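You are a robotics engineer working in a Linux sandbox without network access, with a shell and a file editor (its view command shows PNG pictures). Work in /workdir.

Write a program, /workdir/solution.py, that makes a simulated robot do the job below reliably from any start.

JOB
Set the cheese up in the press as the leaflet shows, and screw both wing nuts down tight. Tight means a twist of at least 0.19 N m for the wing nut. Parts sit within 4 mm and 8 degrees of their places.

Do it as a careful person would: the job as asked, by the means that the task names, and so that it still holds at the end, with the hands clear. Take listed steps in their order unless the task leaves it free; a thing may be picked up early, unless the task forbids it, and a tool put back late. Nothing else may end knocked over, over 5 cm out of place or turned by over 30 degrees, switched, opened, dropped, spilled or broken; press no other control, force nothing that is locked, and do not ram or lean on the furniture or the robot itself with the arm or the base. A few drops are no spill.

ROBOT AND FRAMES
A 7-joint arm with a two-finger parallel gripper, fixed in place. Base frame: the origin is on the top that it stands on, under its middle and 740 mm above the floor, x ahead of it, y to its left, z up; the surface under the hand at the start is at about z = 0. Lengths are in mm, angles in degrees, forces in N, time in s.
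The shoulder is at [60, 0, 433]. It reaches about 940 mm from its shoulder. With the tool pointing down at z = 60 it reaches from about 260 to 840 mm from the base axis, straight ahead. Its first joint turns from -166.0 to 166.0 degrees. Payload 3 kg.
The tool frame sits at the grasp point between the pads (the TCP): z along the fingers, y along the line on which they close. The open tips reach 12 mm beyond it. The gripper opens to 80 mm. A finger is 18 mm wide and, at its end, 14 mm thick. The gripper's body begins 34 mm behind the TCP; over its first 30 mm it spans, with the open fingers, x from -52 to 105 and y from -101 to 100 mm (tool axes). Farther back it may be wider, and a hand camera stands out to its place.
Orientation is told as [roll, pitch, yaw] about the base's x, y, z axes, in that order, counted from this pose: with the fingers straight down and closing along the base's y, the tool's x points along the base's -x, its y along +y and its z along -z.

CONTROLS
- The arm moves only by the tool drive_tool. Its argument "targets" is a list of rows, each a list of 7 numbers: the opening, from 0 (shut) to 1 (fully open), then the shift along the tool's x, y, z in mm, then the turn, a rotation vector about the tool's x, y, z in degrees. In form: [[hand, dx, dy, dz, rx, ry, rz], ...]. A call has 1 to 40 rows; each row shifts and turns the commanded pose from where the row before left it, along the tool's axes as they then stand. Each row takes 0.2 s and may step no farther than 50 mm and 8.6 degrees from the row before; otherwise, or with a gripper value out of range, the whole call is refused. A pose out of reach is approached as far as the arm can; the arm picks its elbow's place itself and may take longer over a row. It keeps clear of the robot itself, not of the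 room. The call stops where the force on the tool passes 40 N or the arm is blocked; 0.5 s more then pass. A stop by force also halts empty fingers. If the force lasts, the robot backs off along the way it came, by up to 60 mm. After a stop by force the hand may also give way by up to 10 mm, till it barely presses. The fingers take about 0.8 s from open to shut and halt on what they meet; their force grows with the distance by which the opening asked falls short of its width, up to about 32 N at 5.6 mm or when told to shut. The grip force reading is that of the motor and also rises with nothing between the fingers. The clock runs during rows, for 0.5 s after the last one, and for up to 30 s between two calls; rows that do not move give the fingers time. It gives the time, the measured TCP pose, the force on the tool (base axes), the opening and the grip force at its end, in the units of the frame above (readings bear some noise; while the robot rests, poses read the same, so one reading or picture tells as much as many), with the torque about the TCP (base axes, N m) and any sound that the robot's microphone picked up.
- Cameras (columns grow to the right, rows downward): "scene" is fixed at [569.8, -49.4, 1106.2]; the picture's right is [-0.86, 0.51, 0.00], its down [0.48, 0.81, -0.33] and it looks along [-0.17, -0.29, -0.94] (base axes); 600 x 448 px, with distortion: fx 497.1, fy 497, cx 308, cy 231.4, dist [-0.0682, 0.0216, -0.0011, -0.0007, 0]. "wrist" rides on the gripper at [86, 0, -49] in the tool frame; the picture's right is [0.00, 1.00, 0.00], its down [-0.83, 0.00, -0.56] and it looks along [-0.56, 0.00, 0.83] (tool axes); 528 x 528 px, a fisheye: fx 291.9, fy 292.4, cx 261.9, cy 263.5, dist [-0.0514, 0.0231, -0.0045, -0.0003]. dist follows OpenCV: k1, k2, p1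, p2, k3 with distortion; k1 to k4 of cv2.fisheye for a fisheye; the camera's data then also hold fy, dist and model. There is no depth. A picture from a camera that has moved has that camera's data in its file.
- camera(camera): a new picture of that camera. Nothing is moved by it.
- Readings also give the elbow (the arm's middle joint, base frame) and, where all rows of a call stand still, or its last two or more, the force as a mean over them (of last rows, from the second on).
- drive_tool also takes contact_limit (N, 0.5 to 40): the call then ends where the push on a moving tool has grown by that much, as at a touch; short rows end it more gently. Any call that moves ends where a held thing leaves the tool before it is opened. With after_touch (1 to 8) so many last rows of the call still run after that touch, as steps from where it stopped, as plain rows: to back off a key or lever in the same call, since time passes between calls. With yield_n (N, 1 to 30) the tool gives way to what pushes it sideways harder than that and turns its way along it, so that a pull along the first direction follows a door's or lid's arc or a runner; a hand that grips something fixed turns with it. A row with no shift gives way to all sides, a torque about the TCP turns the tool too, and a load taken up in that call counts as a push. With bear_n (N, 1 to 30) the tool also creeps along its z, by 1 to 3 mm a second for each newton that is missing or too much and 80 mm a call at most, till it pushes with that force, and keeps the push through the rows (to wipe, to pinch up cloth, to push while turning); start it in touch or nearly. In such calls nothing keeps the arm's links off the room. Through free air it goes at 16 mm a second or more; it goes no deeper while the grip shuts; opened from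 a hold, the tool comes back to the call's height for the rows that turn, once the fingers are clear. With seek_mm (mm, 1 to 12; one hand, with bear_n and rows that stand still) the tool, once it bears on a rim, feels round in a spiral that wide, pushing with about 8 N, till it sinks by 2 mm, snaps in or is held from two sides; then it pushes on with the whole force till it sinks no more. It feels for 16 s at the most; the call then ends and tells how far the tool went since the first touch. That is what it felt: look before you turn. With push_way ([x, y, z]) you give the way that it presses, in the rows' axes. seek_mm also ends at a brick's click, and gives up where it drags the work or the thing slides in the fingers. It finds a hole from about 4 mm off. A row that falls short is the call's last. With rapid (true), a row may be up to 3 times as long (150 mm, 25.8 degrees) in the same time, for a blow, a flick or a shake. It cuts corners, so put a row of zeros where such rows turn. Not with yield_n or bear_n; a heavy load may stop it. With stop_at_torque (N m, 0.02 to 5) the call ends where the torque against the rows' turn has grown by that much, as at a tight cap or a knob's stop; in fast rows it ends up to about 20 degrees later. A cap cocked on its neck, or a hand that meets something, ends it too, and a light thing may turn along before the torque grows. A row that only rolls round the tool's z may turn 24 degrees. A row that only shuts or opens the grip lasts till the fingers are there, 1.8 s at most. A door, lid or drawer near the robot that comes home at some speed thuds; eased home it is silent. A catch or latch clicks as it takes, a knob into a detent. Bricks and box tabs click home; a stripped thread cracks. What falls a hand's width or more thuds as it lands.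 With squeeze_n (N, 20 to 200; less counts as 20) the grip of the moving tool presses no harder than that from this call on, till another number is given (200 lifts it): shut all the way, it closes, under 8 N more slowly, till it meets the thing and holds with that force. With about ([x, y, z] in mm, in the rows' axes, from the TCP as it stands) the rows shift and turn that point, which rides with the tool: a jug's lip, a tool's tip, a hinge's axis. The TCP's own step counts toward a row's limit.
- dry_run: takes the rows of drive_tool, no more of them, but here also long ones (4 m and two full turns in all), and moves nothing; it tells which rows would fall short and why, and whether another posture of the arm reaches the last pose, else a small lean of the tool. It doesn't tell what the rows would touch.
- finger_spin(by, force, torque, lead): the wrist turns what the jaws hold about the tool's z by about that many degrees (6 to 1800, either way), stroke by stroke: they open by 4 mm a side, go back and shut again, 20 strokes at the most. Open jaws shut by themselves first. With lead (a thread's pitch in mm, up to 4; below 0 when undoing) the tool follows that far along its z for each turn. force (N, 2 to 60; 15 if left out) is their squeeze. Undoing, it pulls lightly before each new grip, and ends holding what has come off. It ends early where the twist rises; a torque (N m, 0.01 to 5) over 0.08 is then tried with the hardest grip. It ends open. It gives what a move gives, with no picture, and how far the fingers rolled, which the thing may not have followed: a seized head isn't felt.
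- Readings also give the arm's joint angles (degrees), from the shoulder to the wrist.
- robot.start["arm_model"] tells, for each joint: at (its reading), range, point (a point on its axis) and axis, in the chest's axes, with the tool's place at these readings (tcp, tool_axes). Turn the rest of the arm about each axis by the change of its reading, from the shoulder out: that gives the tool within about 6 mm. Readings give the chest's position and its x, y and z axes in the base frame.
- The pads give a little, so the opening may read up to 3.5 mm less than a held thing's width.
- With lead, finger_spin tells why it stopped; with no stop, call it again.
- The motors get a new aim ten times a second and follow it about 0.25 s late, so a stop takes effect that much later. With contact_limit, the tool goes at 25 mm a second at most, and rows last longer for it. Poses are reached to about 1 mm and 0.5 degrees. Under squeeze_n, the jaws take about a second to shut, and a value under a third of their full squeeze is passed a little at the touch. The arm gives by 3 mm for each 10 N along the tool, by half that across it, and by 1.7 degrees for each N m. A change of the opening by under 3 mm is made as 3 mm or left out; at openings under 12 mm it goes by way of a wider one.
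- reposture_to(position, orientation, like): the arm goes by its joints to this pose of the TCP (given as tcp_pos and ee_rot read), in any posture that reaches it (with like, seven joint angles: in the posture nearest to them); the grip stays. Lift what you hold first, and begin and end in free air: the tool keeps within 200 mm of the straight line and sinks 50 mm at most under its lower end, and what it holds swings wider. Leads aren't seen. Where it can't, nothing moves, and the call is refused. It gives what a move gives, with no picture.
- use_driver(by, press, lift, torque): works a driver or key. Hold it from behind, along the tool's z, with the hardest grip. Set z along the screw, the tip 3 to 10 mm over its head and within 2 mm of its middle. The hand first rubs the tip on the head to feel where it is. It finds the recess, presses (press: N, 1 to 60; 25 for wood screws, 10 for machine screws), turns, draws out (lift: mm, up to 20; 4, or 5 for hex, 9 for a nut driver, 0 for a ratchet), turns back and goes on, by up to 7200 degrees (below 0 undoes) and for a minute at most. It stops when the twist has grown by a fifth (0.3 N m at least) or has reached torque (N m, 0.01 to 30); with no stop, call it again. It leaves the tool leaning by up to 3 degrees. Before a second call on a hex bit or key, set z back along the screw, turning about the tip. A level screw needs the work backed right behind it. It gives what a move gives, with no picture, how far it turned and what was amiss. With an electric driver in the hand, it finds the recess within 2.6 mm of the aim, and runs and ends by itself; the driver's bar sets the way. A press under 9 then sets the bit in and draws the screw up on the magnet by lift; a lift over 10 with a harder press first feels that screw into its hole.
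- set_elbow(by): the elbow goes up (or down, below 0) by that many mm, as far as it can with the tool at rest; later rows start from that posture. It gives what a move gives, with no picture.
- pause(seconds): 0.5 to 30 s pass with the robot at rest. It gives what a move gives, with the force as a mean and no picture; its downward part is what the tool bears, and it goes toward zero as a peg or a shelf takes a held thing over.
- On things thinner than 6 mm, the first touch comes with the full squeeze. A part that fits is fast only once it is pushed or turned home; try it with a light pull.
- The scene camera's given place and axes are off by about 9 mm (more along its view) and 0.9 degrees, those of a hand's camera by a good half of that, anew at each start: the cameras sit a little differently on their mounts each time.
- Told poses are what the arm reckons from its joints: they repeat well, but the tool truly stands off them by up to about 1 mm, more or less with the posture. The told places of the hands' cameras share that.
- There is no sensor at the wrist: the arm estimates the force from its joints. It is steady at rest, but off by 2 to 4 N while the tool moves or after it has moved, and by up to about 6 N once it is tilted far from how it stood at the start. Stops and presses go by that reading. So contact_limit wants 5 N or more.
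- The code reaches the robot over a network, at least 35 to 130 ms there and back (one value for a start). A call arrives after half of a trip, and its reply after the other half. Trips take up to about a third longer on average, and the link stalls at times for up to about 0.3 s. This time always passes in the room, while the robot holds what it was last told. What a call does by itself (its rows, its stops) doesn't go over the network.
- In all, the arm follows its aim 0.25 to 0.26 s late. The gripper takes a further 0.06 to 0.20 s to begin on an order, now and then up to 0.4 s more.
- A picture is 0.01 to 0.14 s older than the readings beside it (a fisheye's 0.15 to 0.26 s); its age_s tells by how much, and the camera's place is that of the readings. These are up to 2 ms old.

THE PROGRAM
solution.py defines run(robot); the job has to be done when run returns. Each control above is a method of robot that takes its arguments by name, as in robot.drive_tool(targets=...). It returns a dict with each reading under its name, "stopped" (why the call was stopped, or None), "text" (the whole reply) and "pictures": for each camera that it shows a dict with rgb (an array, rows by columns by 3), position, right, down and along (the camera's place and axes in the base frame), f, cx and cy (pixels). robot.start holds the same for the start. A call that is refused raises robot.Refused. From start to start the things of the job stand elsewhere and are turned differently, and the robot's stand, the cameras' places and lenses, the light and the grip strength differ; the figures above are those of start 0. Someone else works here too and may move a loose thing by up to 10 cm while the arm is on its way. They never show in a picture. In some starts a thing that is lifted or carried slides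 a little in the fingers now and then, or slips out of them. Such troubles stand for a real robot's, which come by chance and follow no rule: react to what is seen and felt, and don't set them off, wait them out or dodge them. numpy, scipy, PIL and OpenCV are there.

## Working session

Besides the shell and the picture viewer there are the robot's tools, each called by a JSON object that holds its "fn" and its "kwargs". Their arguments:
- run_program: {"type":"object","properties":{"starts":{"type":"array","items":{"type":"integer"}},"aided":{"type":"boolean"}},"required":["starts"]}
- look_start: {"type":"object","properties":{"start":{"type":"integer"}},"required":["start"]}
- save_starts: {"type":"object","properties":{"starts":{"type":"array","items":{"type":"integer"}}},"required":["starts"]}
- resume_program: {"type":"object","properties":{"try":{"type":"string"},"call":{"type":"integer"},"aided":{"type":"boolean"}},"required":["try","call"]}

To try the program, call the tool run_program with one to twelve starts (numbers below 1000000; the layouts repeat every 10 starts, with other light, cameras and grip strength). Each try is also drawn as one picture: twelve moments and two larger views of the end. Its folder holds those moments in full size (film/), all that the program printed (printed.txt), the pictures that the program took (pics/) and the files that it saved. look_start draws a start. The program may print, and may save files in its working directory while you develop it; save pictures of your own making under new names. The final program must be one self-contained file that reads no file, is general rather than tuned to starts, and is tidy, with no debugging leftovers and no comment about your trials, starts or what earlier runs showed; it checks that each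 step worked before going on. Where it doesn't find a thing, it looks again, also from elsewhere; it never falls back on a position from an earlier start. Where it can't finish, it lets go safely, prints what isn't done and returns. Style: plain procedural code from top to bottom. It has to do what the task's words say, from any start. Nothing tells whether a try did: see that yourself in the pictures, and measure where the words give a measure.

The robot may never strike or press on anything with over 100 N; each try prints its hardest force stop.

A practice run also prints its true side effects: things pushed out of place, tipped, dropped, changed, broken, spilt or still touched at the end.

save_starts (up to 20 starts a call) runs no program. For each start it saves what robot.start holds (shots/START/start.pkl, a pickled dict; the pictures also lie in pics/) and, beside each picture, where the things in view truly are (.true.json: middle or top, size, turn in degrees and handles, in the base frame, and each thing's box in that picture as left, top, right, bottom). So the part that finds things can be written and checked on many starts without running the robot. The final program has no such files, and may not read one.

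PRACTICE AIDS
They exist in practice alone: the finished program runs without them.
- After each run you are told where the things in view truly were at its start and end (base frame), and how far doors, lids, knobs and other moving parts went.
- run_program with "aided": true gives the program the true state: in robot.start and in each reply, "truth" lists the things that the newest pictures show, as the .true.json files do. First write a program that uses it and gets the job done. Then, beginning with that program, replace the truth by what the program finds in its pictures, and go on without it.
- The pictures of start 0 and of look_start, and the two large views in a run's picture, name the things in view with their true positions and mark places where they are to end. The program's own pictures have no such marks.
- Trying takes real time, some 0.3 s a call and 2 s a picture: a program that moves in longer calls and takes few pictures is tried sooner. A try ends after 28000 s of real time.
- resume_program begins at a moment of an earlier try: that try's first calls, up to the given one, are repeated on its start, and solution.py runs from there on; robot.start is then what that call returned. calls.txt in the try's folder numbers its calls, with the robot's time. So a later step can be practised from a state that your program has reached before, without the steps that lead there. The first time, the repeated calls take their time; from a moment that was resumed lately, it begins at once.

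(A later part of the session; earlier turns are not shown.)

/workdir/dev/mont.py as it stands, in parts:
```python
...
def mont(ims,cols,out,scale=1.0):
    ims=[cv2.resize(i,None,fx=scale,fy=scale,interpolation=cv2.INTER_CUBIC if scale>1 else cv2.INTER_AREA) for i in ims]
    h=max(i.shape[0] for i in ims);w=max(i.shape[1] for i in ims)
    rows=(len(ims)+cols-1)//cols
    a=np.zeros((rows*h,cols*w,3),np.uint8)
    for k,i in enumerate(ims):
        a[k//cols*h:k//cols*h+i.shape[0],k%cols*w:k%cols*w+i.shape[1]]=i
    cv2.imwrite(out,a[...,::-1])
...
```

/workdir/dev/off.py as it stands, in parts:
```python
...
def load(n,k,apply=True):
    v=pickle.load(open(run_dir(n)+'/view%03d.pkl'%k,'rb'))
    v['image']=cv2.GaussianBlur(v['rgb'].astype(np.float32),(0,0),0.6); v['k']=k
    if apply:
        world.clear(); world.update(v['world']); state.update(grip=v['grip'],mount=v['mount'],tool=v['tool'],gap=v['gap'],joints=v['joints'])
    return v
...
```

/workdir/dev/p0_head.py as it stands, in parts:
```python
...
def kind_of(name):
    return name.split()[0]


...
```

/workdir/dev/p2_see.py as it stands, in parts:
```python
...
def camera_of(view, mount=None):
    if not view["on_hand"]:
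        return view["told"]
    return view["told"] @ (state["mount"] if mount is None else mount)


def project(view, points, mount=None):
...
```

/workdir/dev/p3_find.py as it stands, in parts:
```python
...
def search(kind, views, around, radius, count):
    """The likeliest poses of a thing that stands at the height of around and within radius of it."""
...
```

View /workdir/start0/pics/000_scene.png

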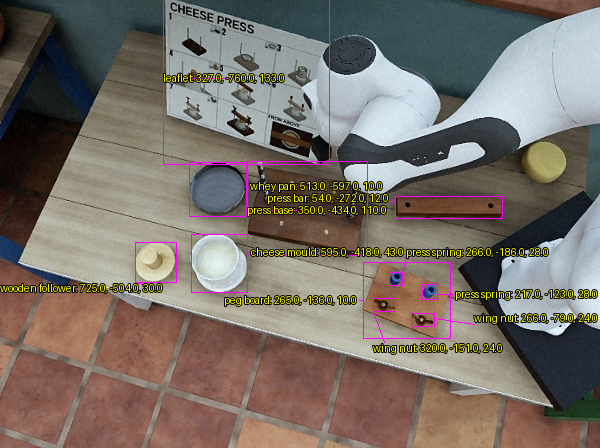

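```bash
cd /workdir/dev; ls ../runs | tail -30; ls ../runs/020_start21 | head -80; cat ../runs/020_start21/log.txt | cut -c1-200 | head -120
```

```text
013_start7
014_start7
015_start7
016_start7
017_start7
018_start10
018_start11
018_start12
018_start13
018_start14
018_start15
018_start16
018_start17
018_start18
018_start19
019_start10
019_start12
019_start17
020_start21
020_start22
020_start23
020_start24
020_start25
020_start26
021_start30
021_start31
021_start32
021_start33
021_start37
021_start38
calls.txt
film
film.png
log.txt
pics
printed.txt
solution.py
view000.pkl
view001.pkl
view002.pkl
view003.pkl
view004.pkl
view005.pkl
view006.pkl
view007.pkl
view008.pkl
view009.pkl
view010.pkl
view011.pkl
view012.pkl
view013.pkl
view014.pkl
view015.pkl
view016.pkl
view017.pkl
view018.pkl
view019.pkl
view020.pkl
view021.pkl
view022.pkl
view023.pkl
view024.pkl
view025.pkl
view026.pkl
view027.pkl
view028.pkl
view029.pkl
view030.pkl
view031.pkl
view032.pkl
view033.pkl
view034.pkl
   0.0   find press 700 p=[ 357.2 -413.3    0. ] rpy=[  0.    0.  138.9] 0.53 0.2 0.32 
   0.0   find press 700 p=[ 377.4 -431.1    0. ] rpy=[  0.    0.  135.7] 0.65 
   4.5    travelled: p=[357.6, -412.9, 340.0] rot=[0.1, 0.2, -54.1] F=[-1.8, -1.4, 1.0] T=[-0.09, -0.29, 0.11] gap=80.0 q=[-60, 0, 5, 133, 0, 47, 0] 
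   5.6 look 0 find_press p=[ 357.3 -413.1  340.1] rpy=[  0.1   0.2 -54. ] gap 80.0
   5.6   find press 400 p=[ 353.2 -417.4    0. ] rpy=[  0.    0.  136.9] 0.77 0.35 0.29 TRUE [353.0, -415.0, 110.0] foot 0.0 yaw 137.0 tilt 0
   6.9    travelled: p=[397.9, -410.4, 320.2] rot=[0.1, 0.2, -55.0] F=[-1.7, -0.7, 0.8] T=[0.11, -0.38, 0.21] gap=80.0 q=[-50, 6, 0, 129, 0, 45, 4] 
   8.0 look 1 circle_press p=[ 397.5 -410.6  320.3] rpy=[  0.2   0.1 -55. ] gap 80.0
  10.7    travelled: p=[375.9, -450.4, 300.1] rot=[-0.1, 0.1, -140.0] F=[1.7, 0.5, 1.9] T=[-0.15, -0.01, 0.14] gap=80.0 q=[-50, 10, -4, 126, 1, 44, 84] 
  11.8 look 2 circle_press p=[ 375.9 -450.4  300.2] rpy=[  -0.1    0.1 -139.9] gap 80.0
  16.7    travelled: p=[346.9, -373.5, 290.0] rot=[0.0, -0.1, 35.1] F=[0.6, -3.2, 0.8] T=[0.21, -0.18, 0.22] gap=80.0 q=[-54, 0, 1, 142, 0, 38, -88] 
  17.7 look 3 circle_press p=[ 346.9 -373.4  289.9] rpy=[ 0.  -0.1 35.1] gap 80.0
  20.6    travelled: p=[296.4, -371.3, 290.1] rot=[-0.1, -0.2, 115.2] F=[1.5, -2.5, -0.5] T=[0.3, -0.03, 0.23] gap=80.0 q=[-52, -5, -5, 148, -1, 37, -172] 
  21.6 look 4 circle_press p=[ 296.3 -371.3  290. ] rpy=[  0.   -0.2 115.1] gap 80.0
  21.6   fit find_press press  p=[ 352.7 -414.7    0. ] rpy=[  0.    0.  -43.2] 0.86 change p=[-2.3  1.6  0. ] rpy=[ 0.   0.  -0.1] TRUE [353.0, -415.0, 110.0] foot 0.0 yaw 137.0 tilt 0
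  21.6   find mould 600 p=[ 574.5 -360.1    0. ] rpy=[0. 0. 0.] 0.75 0.24 0.28 0.23 0.3 TRUE [574.0, -359.0, 43.0] foot 0.0 yaw 140.0 tilt 0
  21.6   find follower 600 p=[ 700.6 -546.2    0. ] rpy=[0. 0. 0.] 0.87 0.25 0.31 TRUE [700.0, -544.0, 30.0] foot 0.0 yaw 156.0 tilt 0
  21.6   find pan 600 p=[ 512.8 -598.8    0. ] rpy=[0. 0. 0.] 0.74 0.24 TRUE [513.0, -597.0, 10.0] foot 0.0 yaw 135.0 tilt 0
  21.6   find bar 600 p=[  96.1 -239.7    0. ] rpy=[  0.    0.  143.7] 0.98 0.61 0.63 0.53 0.58 TRUE [95.0, -241.0, 12.0] foot 0.0 yaw 144.0 tilt 0
  21.6   find board 600 p=[ 286.5 -114.9    0. ] rpy=[  0.    0.  148.7] 0.83 0.54 TRUE [285.0, -116.0, 10.0] foot 0.0 yaw 149.0 tilt 0
  21.6   find leaflet 600 p=[ 334.  -715.1    0. ] rpy=[  0.    0.  128.1] 0.46 0.31 0.33 TRUE [338.0, -716.0, 133.0] foot 0.0 yaw 129.0 tilt 0
  21.6   find cheese 1 400 p=[-153.7 -356.7    0. ] rpy=[0. 0. 0.] 0.58 0.63 0.35 0.39 0.26 
  21.6   find cheese 2 400 p=[-222. -245.    0.] rpy=[0. 0. 0.] 0.61 0.26 
  21.6 > put_in pan 
  21.6 > pick_up pan 
  21.6 > grip pan 
  38.3    travelled: p=[560.8, -551.2, 106.2] rot=[0.2, 0.0, 135.0] F=[-0.6, -0.5, 2.1] T=[-0.05, -0.24, 0.24] gap=80.0 q=[-49, 62, 2, 71, -3, 48, -181] 
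  39.4 look 5 grip p=[ 560.7 -551.2  106.1] rpy=[  0.2   0.1 135. ] gap 80.0
  39.4   find pan 30 NONE 0.48 0.18 0.18 0.1 0.12 
  39.4   find pan 140 NONE 0.48 0.18 0.16 0.11 0.1 
  39.4 > search_for pan 
  45.2    travelled: p=[494.6, -573.8, 199.9] rot=[-0.2, -0.2, -52.8] F=[0.2, -0.8, 1.2] T=[0.14, -0.13, 0.29] gap=80.0 q=[-51, 46, -2, 84, 2, 50, -1] 
  46.3 look 6 look_down_on p=[ 494.6 -573.8  199.8] rpy=[ -0.2  -0.2 -52.8] gap 80.0
  46.3   find pan 220 p=[ 513.  -598.1    0. ] rpy=[0. 0. 0.] 0.79 0.15 TRUE [513.0, -597.0, 10.0] foot 0.0 yaw 135.0 tilt 0
  48.9    travelled: p=[560.5, -550.5, 106.1] rot=[-0.1, 0.1, -44.9] F=[0.1, 0.1, 1.9] T=[-0.19, -0.04, 0.14] gap=80.0 q=[-47, 62, -1, 71, 1, 48, -3] 
  49.9 look 7 grip p=[ 560.4 -550.6  106. ] rpy=[ -0.1   0.1 -44.9] gap 80.0
  49.9   find pan 30 p=[ 512.6 -598.     0. ] rpy=[0. 0. 0.] 0.7 0.13 0.16 0.1 0.2 TRUE [513.0, -597.0, 10.0] foot 0.0 yaw 135.0 tilt 0
  51.7    opening 27: p=[560.5, -550.5, 106.0] rot=[-0.1, 0.1, -44.9] F=[0.2, 0.1, 2.0] T=[-0.2, -0.03, 0.15] gap=26.4 q=[-47, 62, -1, 71, 1, 48, -3] 
  55.4    drive feel_to 11 {'contact_limit': 7.0}: p=[560.9, -551.0, 16.3] rot=[0.3, -0.1, -45.0] F=[0.0, 0.4, 2.7] T=[0.01, 0.12, 0.2] gap=26.4 q=[-47, 75, -1, 60, 1, 45, -4] 
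  56.5    opening 0: p=[561.1, -551.1, 16.4] rot=[-0.1, -0.1, -45.2] F=[-0.2, 1.4, 3.7] T=[-0.23, 0.07, 0.01] gap=3.7 q=[-47, 75, -1, 60, 1, 45, -3] 
  59.3 > aim pan 
  64.3    travelled: p=[399.9, -366.5, 93.7] rot=[0.0, -0.4, -43.4] F=[0.3, -0.2, -0.2] T=[-0.15, -0.19, 0.12] gap=3.4 q=[-46, 33, -1, 134, 2, 13, -5] 
  66.9 look 8 aim p=[ 399.8 -366.4   78. ] rpy=[ -0.2   0.3 -43.4] gap 3.4
  66.9   fit_near check_grip pan p=[ 355.5 -416.3   57.3] rpy=[  2.7  -0.  -43.3] 0.61 change p=[ 3.2  0.8 -4.4] rpy=[ 2.8 -0.4 -0.1] TRUE [355.0, -414.0, 68.0] foot 54.0 yaw 138.0 tilt 3
  66.9   fit check_press press  p=[ 354.9 -416.4    0. ] rpy=[  0.    0.  -43.2] 0.54 change p=[2.8 0.3 0. ] rpy=[0. 0. 0.] TRUE [353.0, -415.0, 110.0] foot 0.0 yaw 137.0 tilt 0
  72.9 > lead_in pan 
  75.2    drive feel_to 8 {'contact_limit': 7.0}: p=[398.1, -364.1, 48.3] rot=[-2.9, 0.0, -43.4] F=[-0.3, -1.9, 2.4] T=[0.04, -0.06, 0.25] gap=3.7 q=[-41, 40, -4, 131, 0, 9, -2] stopped in row 8: the 
  76.2    opening 20: p=[398.1, -364.2, 48.3] rot=[-2.9, 0.1, -43.4] F=[-0.3, -1.7, 1.8] T=[0.03, -0.09, 0.26] gap=19.5 q=[-41, 40, -4, 131, 0, 9, -2] 
  77.9 > check_seat pan 
  79.0 look 9 check_seat p=[ 397.5 -364.3  148.5] rpy=[ -2.9   0.1 -43.4] gap 19.5
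  79.0   fit check_press press  p=[ 352.7 -414.5    0. ] rpy=[  0.    0.  -43.3] 0.90 change p=[-0.2  0.2  0. ] rpy=[ 0.   0.  -0.1] TRUE [353.0, -415.0, 110.0] foot 0.0 yaw 137.0 tilt 0
  79.0   fit_near check_seat pan p=[ 352.7 -413.3   31.6] rpy=[ -0.2  -0.6 -43.3] 0.74 change p=[-0.7  0.9 -0.4] rpy=[-0.2 -0.6  0. ] TRUE [353.0, -412.0, 42.0] foot 32.0 yaw 138.0 tilt 0
  79.0 > put_in mould 
  79.0 > pick_up mould 
  79.0 > grip mould 
  81.6    travelled: p=[588.0, -310.0, 166.5] rot=[0.0, 0.2, -15.0] F=[-1.0, -1.5, 1.2] T=[0.04, -0.16, 0.11] gap=19.5 q=[-30, 34, 0, 113, 0, 34, -16] 
  82.6 look 10 grip p=[ 587.8 -311.1  165.7] rpy=[  0.1  -0.  -15.2] gap 19.5
  82.6   find mould 30 p=[ 573.6 -359.4    0. ] rpy=[0. 0. 0.] 0.67 0.11 0.2 0.15 TRUE [574.0, -359.0, 43.0] foot 0.0 yaw 140.0 tilt 0
  83.9    opening 28: p=[587.9, -311.1, 165.6] rot=[0.1, 0.0, -15.2] F=[-0.6, -0.7, 1.0] T=[-0.07, -0.09, 0.14] gap=27.6 q=[-30, 34, 0, 113, 0, 33, -16] 
  87.8    drive feel_to 11 {'contact_limit': 7.0}: p=[586.6, -309.8, 75.9] rot=[-0.1, -0.1, -15.1] F=[0.6, -0.5, 4.3] T=[-0.06, -0.02, 0.33] gap=27.6 q=[-30, 46, 0, 109, 0, 25, -16] 
  88.9    opening 0: p=[586.6, -310.0, 75.9] rot=[-0.1, -0.2, -15.0] F=[0.8, -1.0, 4.4] T=[-0.04, 0.0, 0.38] gap=3.7 q=[-30, 46, 0, 109, 0, 25, -16] 
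  91.7 > aim mould 
  94.7    travelled: p=[395.3, -387.6, 163.2] rot=[-0.2, -0.5, -58.3] F=[0.9, 0.9, -2.7] T=[0.04, -0.11, 0.37] gap=3.7 q=[-48, 23, -1, 134, 1, 22, 9] 
  96.6 look 11 aim p=[ 397.1 -387.2  147.8] rpy=[  0.    0.  -58.3] gap 3.7
  96.6   fit_near check_grip mould p=[ 355. -413.   72.] rpy=[  0.5   0.  -58.3] 0.75 change p=[-0.2  1.5  0.2] rpy=[ 0.4 -0.2 -0. ] TRUE [355.0, -414.0, 114.0] foot 71.0 yaw 96.0 tilt 0
  96.6   fit check_press press  p=[ 353.  -414.6    0. ] rpy=[  0.    0.  -43.2] 0.98 change p=[0.1 0.3 0. ] rpy=[ 0.  0. -0.] TRUE [353.0, -415.0, 110.0] foot 0.0 yaw 137.0 tilt 0
 102.4 > lead_in mould 
 105.1    drive feel_to 10 {'contact_limit': 7.0}: p=[395.9, -388.3, 111.9] rot=[-0.5, 0.0, -58.3] F=[1.5, -1.5, -0.9] T=[0.17, -0.19, 0.13] gap=3.7 q=[-48, 31, -1, 132, 1, 17, 9] stopped in row 10: t
 106.0    opening 20: p=[396.0, -388.4, 112.0] rot=[-0.5, -0.1, -58.3] F=[1.2, -1.4, 1.1] T=[0.13, 0.1, 0.26] gap=19.8 q=[-48, 31, -1, 132, 1, 17, 9] 
 107.8 > check_seat mould 
 108.9 look 12 check_seat p=[ 395.6 -388.2  212.3] rpy=[ -0.5   0.  -58.3] gap 19.8
 108.9   fit check_press press  p=[ 352.9 -414.9    0. ] rpy=[  0.    0.  -43.4] 0.95 change p=[0.2 0.  0. ] rpy=[ 0.   0.  -0.2] TRUE [353.0, -415.0, 110.0] foot 0.0 yaw 137.0 tilt 0
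 108.9   fit_near check_seat mould p=[ 353.7 -415.4   36.7] rpy=[ -0.1  -0.3 -58.3] 0.90 change p=[0.9 0.5 0.7] rpy=[-0.1 -0.3  0. ] TRUE [354.0, -415.0, 78.0] foot 36.0 yaw 96.0 tilt 0
 108.9 > put_in follower 
 108.9 > pick_up follower 
 108.9 > grip follower 
 113.6    travelled: p=[700.3, -546.4, 137.8] rot=[0.1, -23.0, -40.4] F=[1.6, -0.5, 1.2] T=[0.14, -0.08, 0.33] gap=19.8 q=[-41, 70, 1, 58, -1, 29, 0] 
 114.6 look 13 grip p=[ 700.4 -546.3  138.1] rpy=[  0.1 -23.1 -40.4] gap 19.8
 114.6   find follower 30 p=[ 700.2 -543.6    0. ] rpy=[0. 0. 0.] 0.93 0.08 TRUE [700.0, -544.0, 30.0] foot 0.0 yaw 156.0 tilt 0
 116.0    opening 60: p=[700.4, -546.3, 138.0] rot=[0.1, -23.1, -40.4] F=[1.5, -0.5, 1.1] T=[0.14, -0.09, 0.33] gap=59.8 q=[-41, 70, 1, 58, -1, 29, 0] 
 119.7    drive feel_to 11 {'contact_limit': 7.0}: p=[700.3, -543.7, 48.4] rot=[-0.3, -22.8, -40.3] F=[2.2, 0.4, 1.6] T=[0.03, 0.02, 0.23] gap=59.8 q=[-40, 88, 0, 38, -1, 31, 1] 
 121.3    opening 0: p=[700.1, -543.6, 47.9] rot=[-0.2, -22.8, -40.3] F=[2.3, 0.1, 1.5] T=[0.01, 0.06, 0.23] gap=37.5 q=[-40, 88, 0, 38, -1, 31, 1] 
 121.3 > draw_out follower 
 133.8    drive feel_to 6 {'contact_limit': 7.0}: p=[660.9, -474.9, 48.2] rot=[-0.2, -22.8, -40.3] F=[0.2, -1.6, 0.8] T=[-0.08, -0.1, 0.42] gap=37.5 q=[-37, 67, -1, 79, -1, 11, 4] stopped in row 6: th
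 134.9    opening 54: p=[660.5, -474.1, 48.0] rot=[-0.2, -22.8, -40.3] F=[0.7, -2.0, 0.4] T=[0.02, 0.04, 0.37] gap=53.3 q=[-37, 67, -1, 79, -1, 11, 4] 
 136.5 > grip follower 
 138.4    travelled: p=[659.5, -474.4, 138.1] rot=[-0.2, -0.1, -45.2] F=[0.1, -2.3, -0.8] T=[0.18, -0.05, 0.16] gap=53.3 q=[-38, 62, -1, 64, 1, 54, 7] 
 139.4 look 14 grip p=[ 659.6 -474.5  138.2] rpy=[ -0.2  -0.1 -45.2] gap 53.3
 139.4   find follower 30 p=[ 660.6 -474.2    0. ] rpy=[0. 0. 0.] 0.86 0.09 0.15 0.14 TRUE [660.0, -474.0, 30.0] foot 0.0 yaw 156.0 tilt 0
 140.7    opening 60: p=[659.6, -474.5, 138.2] rot=[-0.2, -0.1, -45.2] F=[0.1, -2.2, -0.8] T=[0.18, -0.05, 0.16] gap=60.5 q=[-38, 62, -1, 64, 1, 54, 7] 
 144.4    drive feel_to 11 {'contact_limit': 7.0}: p=[660.1, -474.2, 47.2] rot=[-0.1, 0.0, -45.1] F=[-0.4, -0.7, 1.9] T=[-0.05, 0.04, 0.15] gap=60.5 q=[-38, 76, -1, 53, 1, 51, 6] 
 145.6    opening 0: p=[660.2, -474.2, 47.2] rot=[-0.1, 0.0, -45.1] F=[-0.2, -0.6, 1.8] T=[-0.06, 0.05, 0.14] gap=37.2 q=[-38, 76, -1, 53, 1, 51, 6] 
 148.5 > aim follower 
 150.8 PRINT Trying again: the arm was stopped on its way (the held thing left the tool; the commanded pose is now the measured one).
 150.8 > back_off 
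 153.0    opening 16: p=[596.6, -406.3, 174.0] rot=[-0.4, -0.4, -13.9] F=[1.3, 0.1, 1.2] T=[-0.28, 0.08, 0.23] gap=16.1 q=[-37, 41, 0, 98, 0, 40, -23] 
 155.9    drive back_off 7 {'contact_limit': 20}: p=[596.5, -406.7, 234.2] rot=[-0.4, -0.4, -13.9] F=[0.9, 0.5, -1.6] T=[-0.45, -0.19, 0.18] gap=16.1 q=[-37, 35, -1, 99, 0, 46, -23] 
 155.9 > pick_up follower 
 155.9 > grip follower 
 157.3    travelled: p=[597.8, -405.9, 138.2] rot=[-0.2, -0.1, -14.8] F=[-0.3, -2.1, 1.7] T=[-0.02, -0.06, 0.1] gap=16.1 q=[-36, 45, -1, 96, 1, 38, -23] 
 158.3 look 15 grip p=[ 597.7 -406.   138.1] rpy=[ -0.2  -0.1 -14.8] gap 16.1
 158.3   find follower 30 p=[ 599.5 -403.9    0. ] rpy=[0. 0. 0.] 0.9 0.12 TRUE [599.0, -404.0, 30.0] foot 0.0 yaw -127.0 tilt 0
 159.7    opening 60: p=[597.7, -405.9, 138.0] rot=[-0.2, -0.1, -14.8] F=[-0.2, -2.1, 1.7] T=[-0.02, -0.06, 0.1] gap=60.1 q=[-36, 45, -1, 96, 1, 38, -23] 
 163.4    drive feel_to 11 {'contact_limit': 7.0}: p=[599.3, -403.9, 47.9] rot=[-0.2, -0.1, -14.8] F=[1.7, 0.0, 2.0] T=[-0.02, 0.16, 0.15] gap=60.1 q=[-36, 57, -1, 91, 1, 32, -22] 
 164.9    opening 0: p=[599.3, -403.9, 47.5] rot=[-0.2, -0.1, -14.8] F=[1.5, -0.1, 2.0] T=[0.03, 0.18, 0.23] gap=37.2 q=[-36, 57, -1, 90, 1, 32, -22] 
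 167.6 > aim follower 
 171.2    travelled: p=[352.4, -415.0, 201.4] rot=[-0.1, 0.1, 2.0] F=[1.6, -1.6, -1.6] T=[0.06, 0.09, 0.14] gap=37.2 q=[-54, 17, -1, 136, 0, 27, -57] 
 173.1 look 16 aim p=[ 352.6 -414.9  186.9] rpy=[-0.5 -0.2  2. ] gap 37.2
 173.1   fit_near check_grip follower p=[ 353.2 -414.4  140. ] rpy=[-0.3 -0.8  1.8] 0.73 change p=[0.4 0.7 0.6] rpy=[-0.  -0.7 -0. ] TRUE [353.0, -415.0, 169.0] foot 139.0 yaw -110.0 tilt 0
 173.1   fit check_press press  p=[ 352.9 -414.8    0. ] rpy=[  0.    0.  -43.1] 0.77 change p=[0.1 0.1 0. ] rpy=[0.  0.  0.1] TRUE [353.0, -415.0, 110.0] foot 0.0 yaw 137.0 tilt 0
 178.3 > lead_in follower 
 181.9    drive feel_to 15 {'contact_limit': 7.0}: p=[353.4, -415.9, 135.8] rot=[-0.1, 0.5, 2.1] F=[-0.2, 0.3, 0.5] T=[0.01, -0.23, 0.18] gap=37.2 q=[-54, 27, -1, 134, 0, 20, -56] stopped in row 15: t
 182.9    opening 53: p=[353.4, -415.9, 135.7] rot=[-0.3, 0.9, 2.0] F=[0.0, -0.5, -0.3] T=[-0.01, -0.11, 0.19] gap=53.3 q=[-53, 27, -2, 134, -1, 20, -56] 
 184.7 > check_seat follower 
 185.7 look 17 check_seat p=[ 352.8 -415.4  236.1] rpy=[-0.3  0.9  2.1] gap 53.3
 185.7   fit check_press press  p=[ 352.8 -414.9    0. ] rpy=[  0.    0.  -43.2] 0.89 change p=[ 0.2 -0.   0. ] rpy=[0.  0.  0.1] TRUE [353.0, -415.0, 110.0] foot 0.0 yaw 137.0 tilt 0
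 185.7   fit_near check_seat follower p=[ 353.4 -415.7   88. ] rpy=[-0.3  0.   1.8] 0.84 change p=[ 0.6 -0.8  0. ] rpy=[-0.3  0.  -0. ] TRUE [353.0, -416.0, 118.0] foot 88.0 yaw -110.0 tilt 0
 185.7 > put_in bar 
 185.7 > pick_up bar 
 185.7 > grip bar 
 193.3    travelled: p=[126.9, -262.0, 109.2] rot=[0.1, 0.0, 143.5] F=[-0.8, -1.1, 0.6] T=[-0.08, -0.24, 0.29] gap=53.3 q=[-78, 25, 12, 148, 146, -9, 3] 
```

```bash
cd /workdir/runs; for d in 021_*; do echo $d; grep -E "DROP|LANDED" $d/log.txt | cut -c1-140; done; nproc; cat ../dev/mont.py; cat ../dev/t12.py
```

```text
021_start30
  63.1 DROP spring 1 [ 486.  -291.   143.3] tilt 26
  83.7 LANDED spring 1 [468.0, -356.0, 11.0] tilt 90 yaw -167.0 [0.0, 23.0] moved 67
 107.2 DROP nut 1 [ 458.2 -337.4  203.4] tilt 22
 127.5 LANDED nut 1 [442.0, 739.0, -731.0] tilt 121 yaw -64.0 [-747.0, -715.0] moved 1077
 149.3 DROP spring 2 [ 253.2 -272.1  193.5] tilt 8
 171.6 LANDED spring 2 [242.0, -319.0, 11.0] tilt 90 yaw 176.0 [-3.0, 26.0] moved 48
 186.9 DROP nut 2 [ 282.3 -282.3  208.7] tilt 2
 209.6 LANDED nut 2 [292.0, -263.0, 14.0] tilt 0 yaw 78.0 [0.0, 27.0] moved 22
 235.2 DROP mould [ 489.  -328.8   87.3] tilt 0
 254.4 LANDED mould [515.0, -336.0, 55.0] tilt 13 yaw 95.0 [-2.0, 112.0] moved 27
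021_start31
  64.6 DROP spring 1 [ 445.6 -248.5  121.5] tilt 18
  85.5 LANDED spring 1 [457.0, -220.0, 11.0] tilt 90 yaw -85.0 [-3.0, 26.0] moved 31
 103.8 DROP nut 1 [ 414.3 -354.4  201.2] tilt 1
 125.5 LANDED nut 1 [428.0, -343.0, 10.0] tilt 90 yaw -80.0 [0.0, 21.0] moved 18
 141.6 DROP spring 2 [ 347.8 -290.7  180.8] tilt 0
 162.8 LANDED spring 2 [340.0, -247.0, 18.0] tilt 0 yaw 124.0 [0.0, 36.0] moved 44
 183.4 DROP nut 2 [ 333.8 -229.9  208.8] tilt 18
 203.4 LANDED nut 2 [837.0, 101.0, -730.0] tilt 90 yaw -64.0 [-740.0, -719.0] moved 602
 228.7 DROP bar [ 132.8 -342.9  323.7] tilt 18
 248.5 LANDED bar [133.0, -357.0, 12.0] tilt 0 yaw -129.0 [0.0, 24.0] moved 14
 293.0 DROP follower [ 473.  -297.1  154. ] tilt 0
 313.0 LANDED follower [456.0, -292.0, 30.0] tilt 0 yaw 117.0 [0.0, 60.0] moved 18
 329.7 DROP mould [ 553.9 -339.3   85.6] tilt 0
 350.3 LANDED mould [562.0, -353.0, 43.0] tilt 0 yaw 134.0 [0.0, 85.0] moved 16
 367.6 DROP pan [ 503.6 -369.8  134.3] tilt 0
 387.3 LANDED pan [563.0, -484.0, 10.0] tilt 0 yaw 142.0 [0.0, 20.0] moved 129
021_start32
  63.7 DROP spring 1 [576.6 123.5 187.9] tilt 32
  85.5 LANDED spring 1 [530.0, 135.0, 18.0] tilt 0 yaw -112.0 [0.0, 36.0] moved 48
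 109.4 DROP nut 1 [588.8  24.6 220.1] tilt 23
 130.8 LANDED nut 1 [629.0, 126.0, 14.0] tilt 0 yaw 179.0 [0.0, 27.0] moved 109
 155.9 DROP spring 2 [513.6 101.3 342.6] tilt 33
 176.6 LANDED spring 2 [41.0, -336.0, -729.0] tilt 90 yaw 120.0 [-740.0, -717.0] moved 644
 198.6 DROP nut 2 [392.5  59.4 210.2] tilt 18
 219.0 LANDED nut 2 [986.0, 924.0, -726.0] tilt 0 yaw -180.0 [-740.0, -713.0] moved 1049
 263.4 DROP mould [541.9  96.3 156.1] tilt 1
 283.5 LANDED mould [563.0, 79.0, 59.0] tilt 18 yaw 155.0 [-7.0, 124.0] moved 27
 302.4 DROP pan [554.9 -57.9 128.9] tilt 1
 322.8 LANDED pan [549.0, -42.0, 70.0] tilt 25 yaw 139.0 [20.0, 119.0] moved 17
021_start33
  62.4 DROP spring 1 [275.3 -70.5 188.9] tilt 4
  84.7 LANDED spring 1 [294.0, -67.0, 28.0] tilt 0 yaw 141.0 [10.0, 46.0] moved 19
 101.0 DROP nut 1 [ 458.9 -213.7  189.5] tilt 1
 123.6 LANDED nut 1 [475.0, -152.0, 11.0] tilt 90 yaw 148.0 [-7.0, 30.0] moved 64
 159.7 DROP nut 2 [ 405.4 -138.3  209.9] tilt 17
 179.3 LANDED nut 2 [949.0, -629.0, -730.0] tilt 90 yaw -111.0 [-740.0, -719.0] moved 732
 204.5 DROP bar [ 391.3 -409.4  207. ] tilt 25
 224.6 LANDED bar [366.0, -448.0, 36.0] tilt 12 yaw -168.0 [0.0, 72.0] moved 46
 264.1 DROP follower [ 321.9 -447.9  220.4] tilt 0
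 283.4 LANDED follower [353.0, -505.0, 53.0] tilt 45 yaw 92.0 [-2.0, 108.0] moved 65
 303.1 DROP mould [ 450.1 -333.5  135.1] tilt 0
 325.4 LANDED mould [526.0, -251.0, 62.0] tilt 22 yaw 163.0 [-9.0, 133.0] moved 112
 348.1 DROP pan [ 588.7 -473.3  103. ] tilt 0
 367.5 LANDED pan [581.0, -513.0, 10.0] tilt 0 yaw 153.0 [0.0, 20.0] moved 40
021_start37
  62.8 DROP spring 1 [555.4 113.8 131.2] tilt 21
  83.8 LANDED spring 1 [533.0, 149.0, 11.0] tilt 90 yaw 151.0 [-3.0, 26.0] moved 42
 101.5 DROP nut 1 [560.3  -0.2 211.7] tilt 1
 124.6 LANDED nut 1 [537.0, 41.0, 14.0] tilt 0 yaw 166.0 [0.0, 27.0] moved 47
 139.7 DROP spring 2 [477.9   5.  188.6] tilt 0
 160.4 LANDED spring 2 [458.0, 33.0, 18.0] tilt 0 yaw 156.0 [0.0, 36.0] moved 34
 182.8 DROP nut 2 [439.7  27.7 225.4] tilt 18
 202.9 LANDED nut 2 [639.0, 59.0, 11.0] tilt 90 yaw -177.0 [-7.0, 30.0] moved 202
 247.8 DROP mould [540.3  82.7 157.2] tilt 0
 267.8 LANDED mould [600.0, 114.0, 43.0] tilt 0 yaw 152.0 [0.0, 85.0] moved 67
 286.4 DROP pan [536.6  99.5 146.5] tilt 0
 306.2 LANDED pan [440.0, 189.0, 17.0] tilt 177 yaw -55.0 [4.0, 31.0] moved 132
021_start38
  62.8 DROP spring 1 [474.9 222.9 124.8] tilt 19
  83.5 LANDED spring 1 [434.0, 238.0, 11.0] tilt 90 yaw -26.0 [-3.0, 26.0] moved 44
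 101.1 DROP nut 1 [492.7 153.7 188.4] tilt 1
 124.1 LANDED nut 1 [468.0, 169.0, 14.0] tilt 0 yaw -170.0 [0.0, 27.0] moved 29
 139.9 DROP spring 2 [460.  130.9 181.6] tilt 1
 160.6 LANDED spring 2 [427.0, 199.0, 11.0] tilt 90 yaw 79.0 [-5.0, 28.0] moved 76
 182.2 DROP nut 2 [402.1 143.  215.5] tilt 17
 202.0 LANDED nut 2 [464.0, 274.0, 9.0] tilt 121 yaw 58.0 [-7.0, 25.0] moved 145
 225.8 DROP bar [593.  -19.9 215.1] tilt 25
 245.9 LANDED bar [567.0, -89.0, 34.0] tilt 10 yaw -92.0 [0.0, 69.0] moved 74
 281.6 DROP mould [616.5 152.9  85. ] tilt 0
 301.1 LANDED mould [627.0, 214.0, 43.0] tilt 0 yaw 159.0 [0.0, 85.0] moved 62
 319.4 DROP pan [811.2  27.7 215.3] tilt 0
 342.1 LANDED pan [812.0, 29.0, 10.0] tilt 0 yaw -170.0 [0.0, 20.0] moved 2
2
import sys,pickle,cv2,numpy as np
def mont(ims,cols,out,scale=1.0):
    ims=[cv2.resize(i,None,fx=scale,fy=scale,interpolation=cv2.INTER_CUBIC if scale>1 else cv2.INTER_AREA) for i in ims]
    h=max(i.shape[0] for i in ims);w=max(i.shape[1] for i in ims)
    rows=(len(ims)+cols-1)//cols
    a=np.zeros((rows*h,cols*w,3),np.uint8)
    for k,i in enumerate(ims):
        a[k//cols*h:k//cols*h+i.shape[0],k%cols*w:k%cols*w+i.shape[1]]=i
    cv2.imwrite(out,a[...,::-1])
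if __name__=='__main__':
    L=pickle.load(open(sys.argv[1]+'/log.pkl','rb'))
    cols=int(sys.argv[2]);sc=float(sys.argv[3])
    sel=sys.argv[4:]
    ims=[]
    for k,e in enumerate(L):
        if 'pic' not in e: continue
        if sel and e['tag'] not in sel and str(k) not in sel: continue
        i=e['pic']['rgb'].copy()
        cv2.putText(i,f"{k} {e['tag']}",(5,520),0,0.6,(255,0,0),2)
        ims.append(i)
    mont(ims,cols,'/workdir/v/a.png',sc)
from off import *
def true_pose(v,kind,near):
    c=[o for o in v['truth'] or [] if NAMES.get(o['name'])==kind]
    return min(c,key=lambda o:np.hypot(*(np.array(o['centre'][:2])-near[:2,3]))) if c else None
MID={'pan':10,'mould':42.5,'follower':30,'bar':12,'spring':18,'nut':13.5}
SP={'pan':(5,5,4,4,4,0),'mould':(5,5,4,4,4,0),'follower':(4,1,4,0,6,0),'bar':(4,1,4,0,6,1),'spring':(3,1,4,0,6,0),'nut':(3,1,4,0,6,2)}
if __name__=='__main__':
  for d in sorted(glob.glob('/workdir/runs/%s_*'%sys.argv[1])):
    for k in range(nviews(d)):
        v=load(d,k)
        if v['tag']!='aim' or (len(sys.argv)>2 and kind_of(state['grip'][0]) not in sys.argv[2:]): continue
        n,o=state['grip']; g=v['tool']@o; t=time.time()
        f,s=fit_near(n,g,v,SP[kind_of(n)],pose(v['tool'][:3,3],heading(g[:3,0])))
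        T=true_pose(v,kind_of(n),f); c=carry(f,[0,0,MID[kind_of(n)]])
        print(d[-7:],k,n,'%.2f'%s,'chg',fmt(inverse(g)@f),'err',(c-T['centre'])@g[:3,:3],'tilt %.1f'%tilt_of(f),T['tilt'],'%.1fs'%(time.time()-t))
```

```bash
cd /workdir/dev; cat > t14.py <<'EOF'
from off import *
import re
def samples():
    out=[]
    for d in sorted(glob.glob('/workdir/runs/021_*')):
        lines=open(d+'/log.txt').read().split('\n')
        ks=[];drop=None
        for l in lines:
            m=re.search(r'DROP (.*?) \[(.*?)\]',l)
            if m: drop=np.array(m.group(2).split(),float); ks=[]
            m=re.search(r'look (\d+) fallen',l)
            if m: ks.append(int(m.group(1)))
            m=re.search(r'LANDED (.*?) (\[.*?\]) tilt (\d+) yaw (\S+) (\[.*?\])',l)
            if m:
                c=np.array(eval(m.group(2)))
                if c[2]>0: out.append(dict(d=d,name=m.group(1),c=c,tilt=int(m.group(3)),yaw=float(m.group(4)),ks=list(ks),drop=drop))
    return out
if __name__=='__main__':
    ims=[]
    for s in samples():
        if s['tilt']==0: continue
        R=28 if kind_of(s['name']) in('nut','spring') else 110
        for k in s['ks'][:3]:
            v=load(s['d'],k); u=project(v,s['c']); dist=np.linalg.norm(camera_of(v)[:3,3]-s['c']); r=R*1.2*290/dist
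            M=np.array([[r/60,0,u[0]-r],[0,r/60,u[1]-r]])
            im=cv2.warpAffine(v['rgb'],M,(120,120),flags=cv2.WARP_INVERSE_MAP|cv2.INTER_CUBIC)
            cv2.putText(im,f"{s['d'][-2:]} {s['name'][:3]} {s['tilt']}",(2,114),0,0.4,(255,0,0),1)
            ims.append(im)
    mont(ims,9,'/workdir/v/a.png',1.2)
EOF
python3 t14.py
```

```text
(no output)
```

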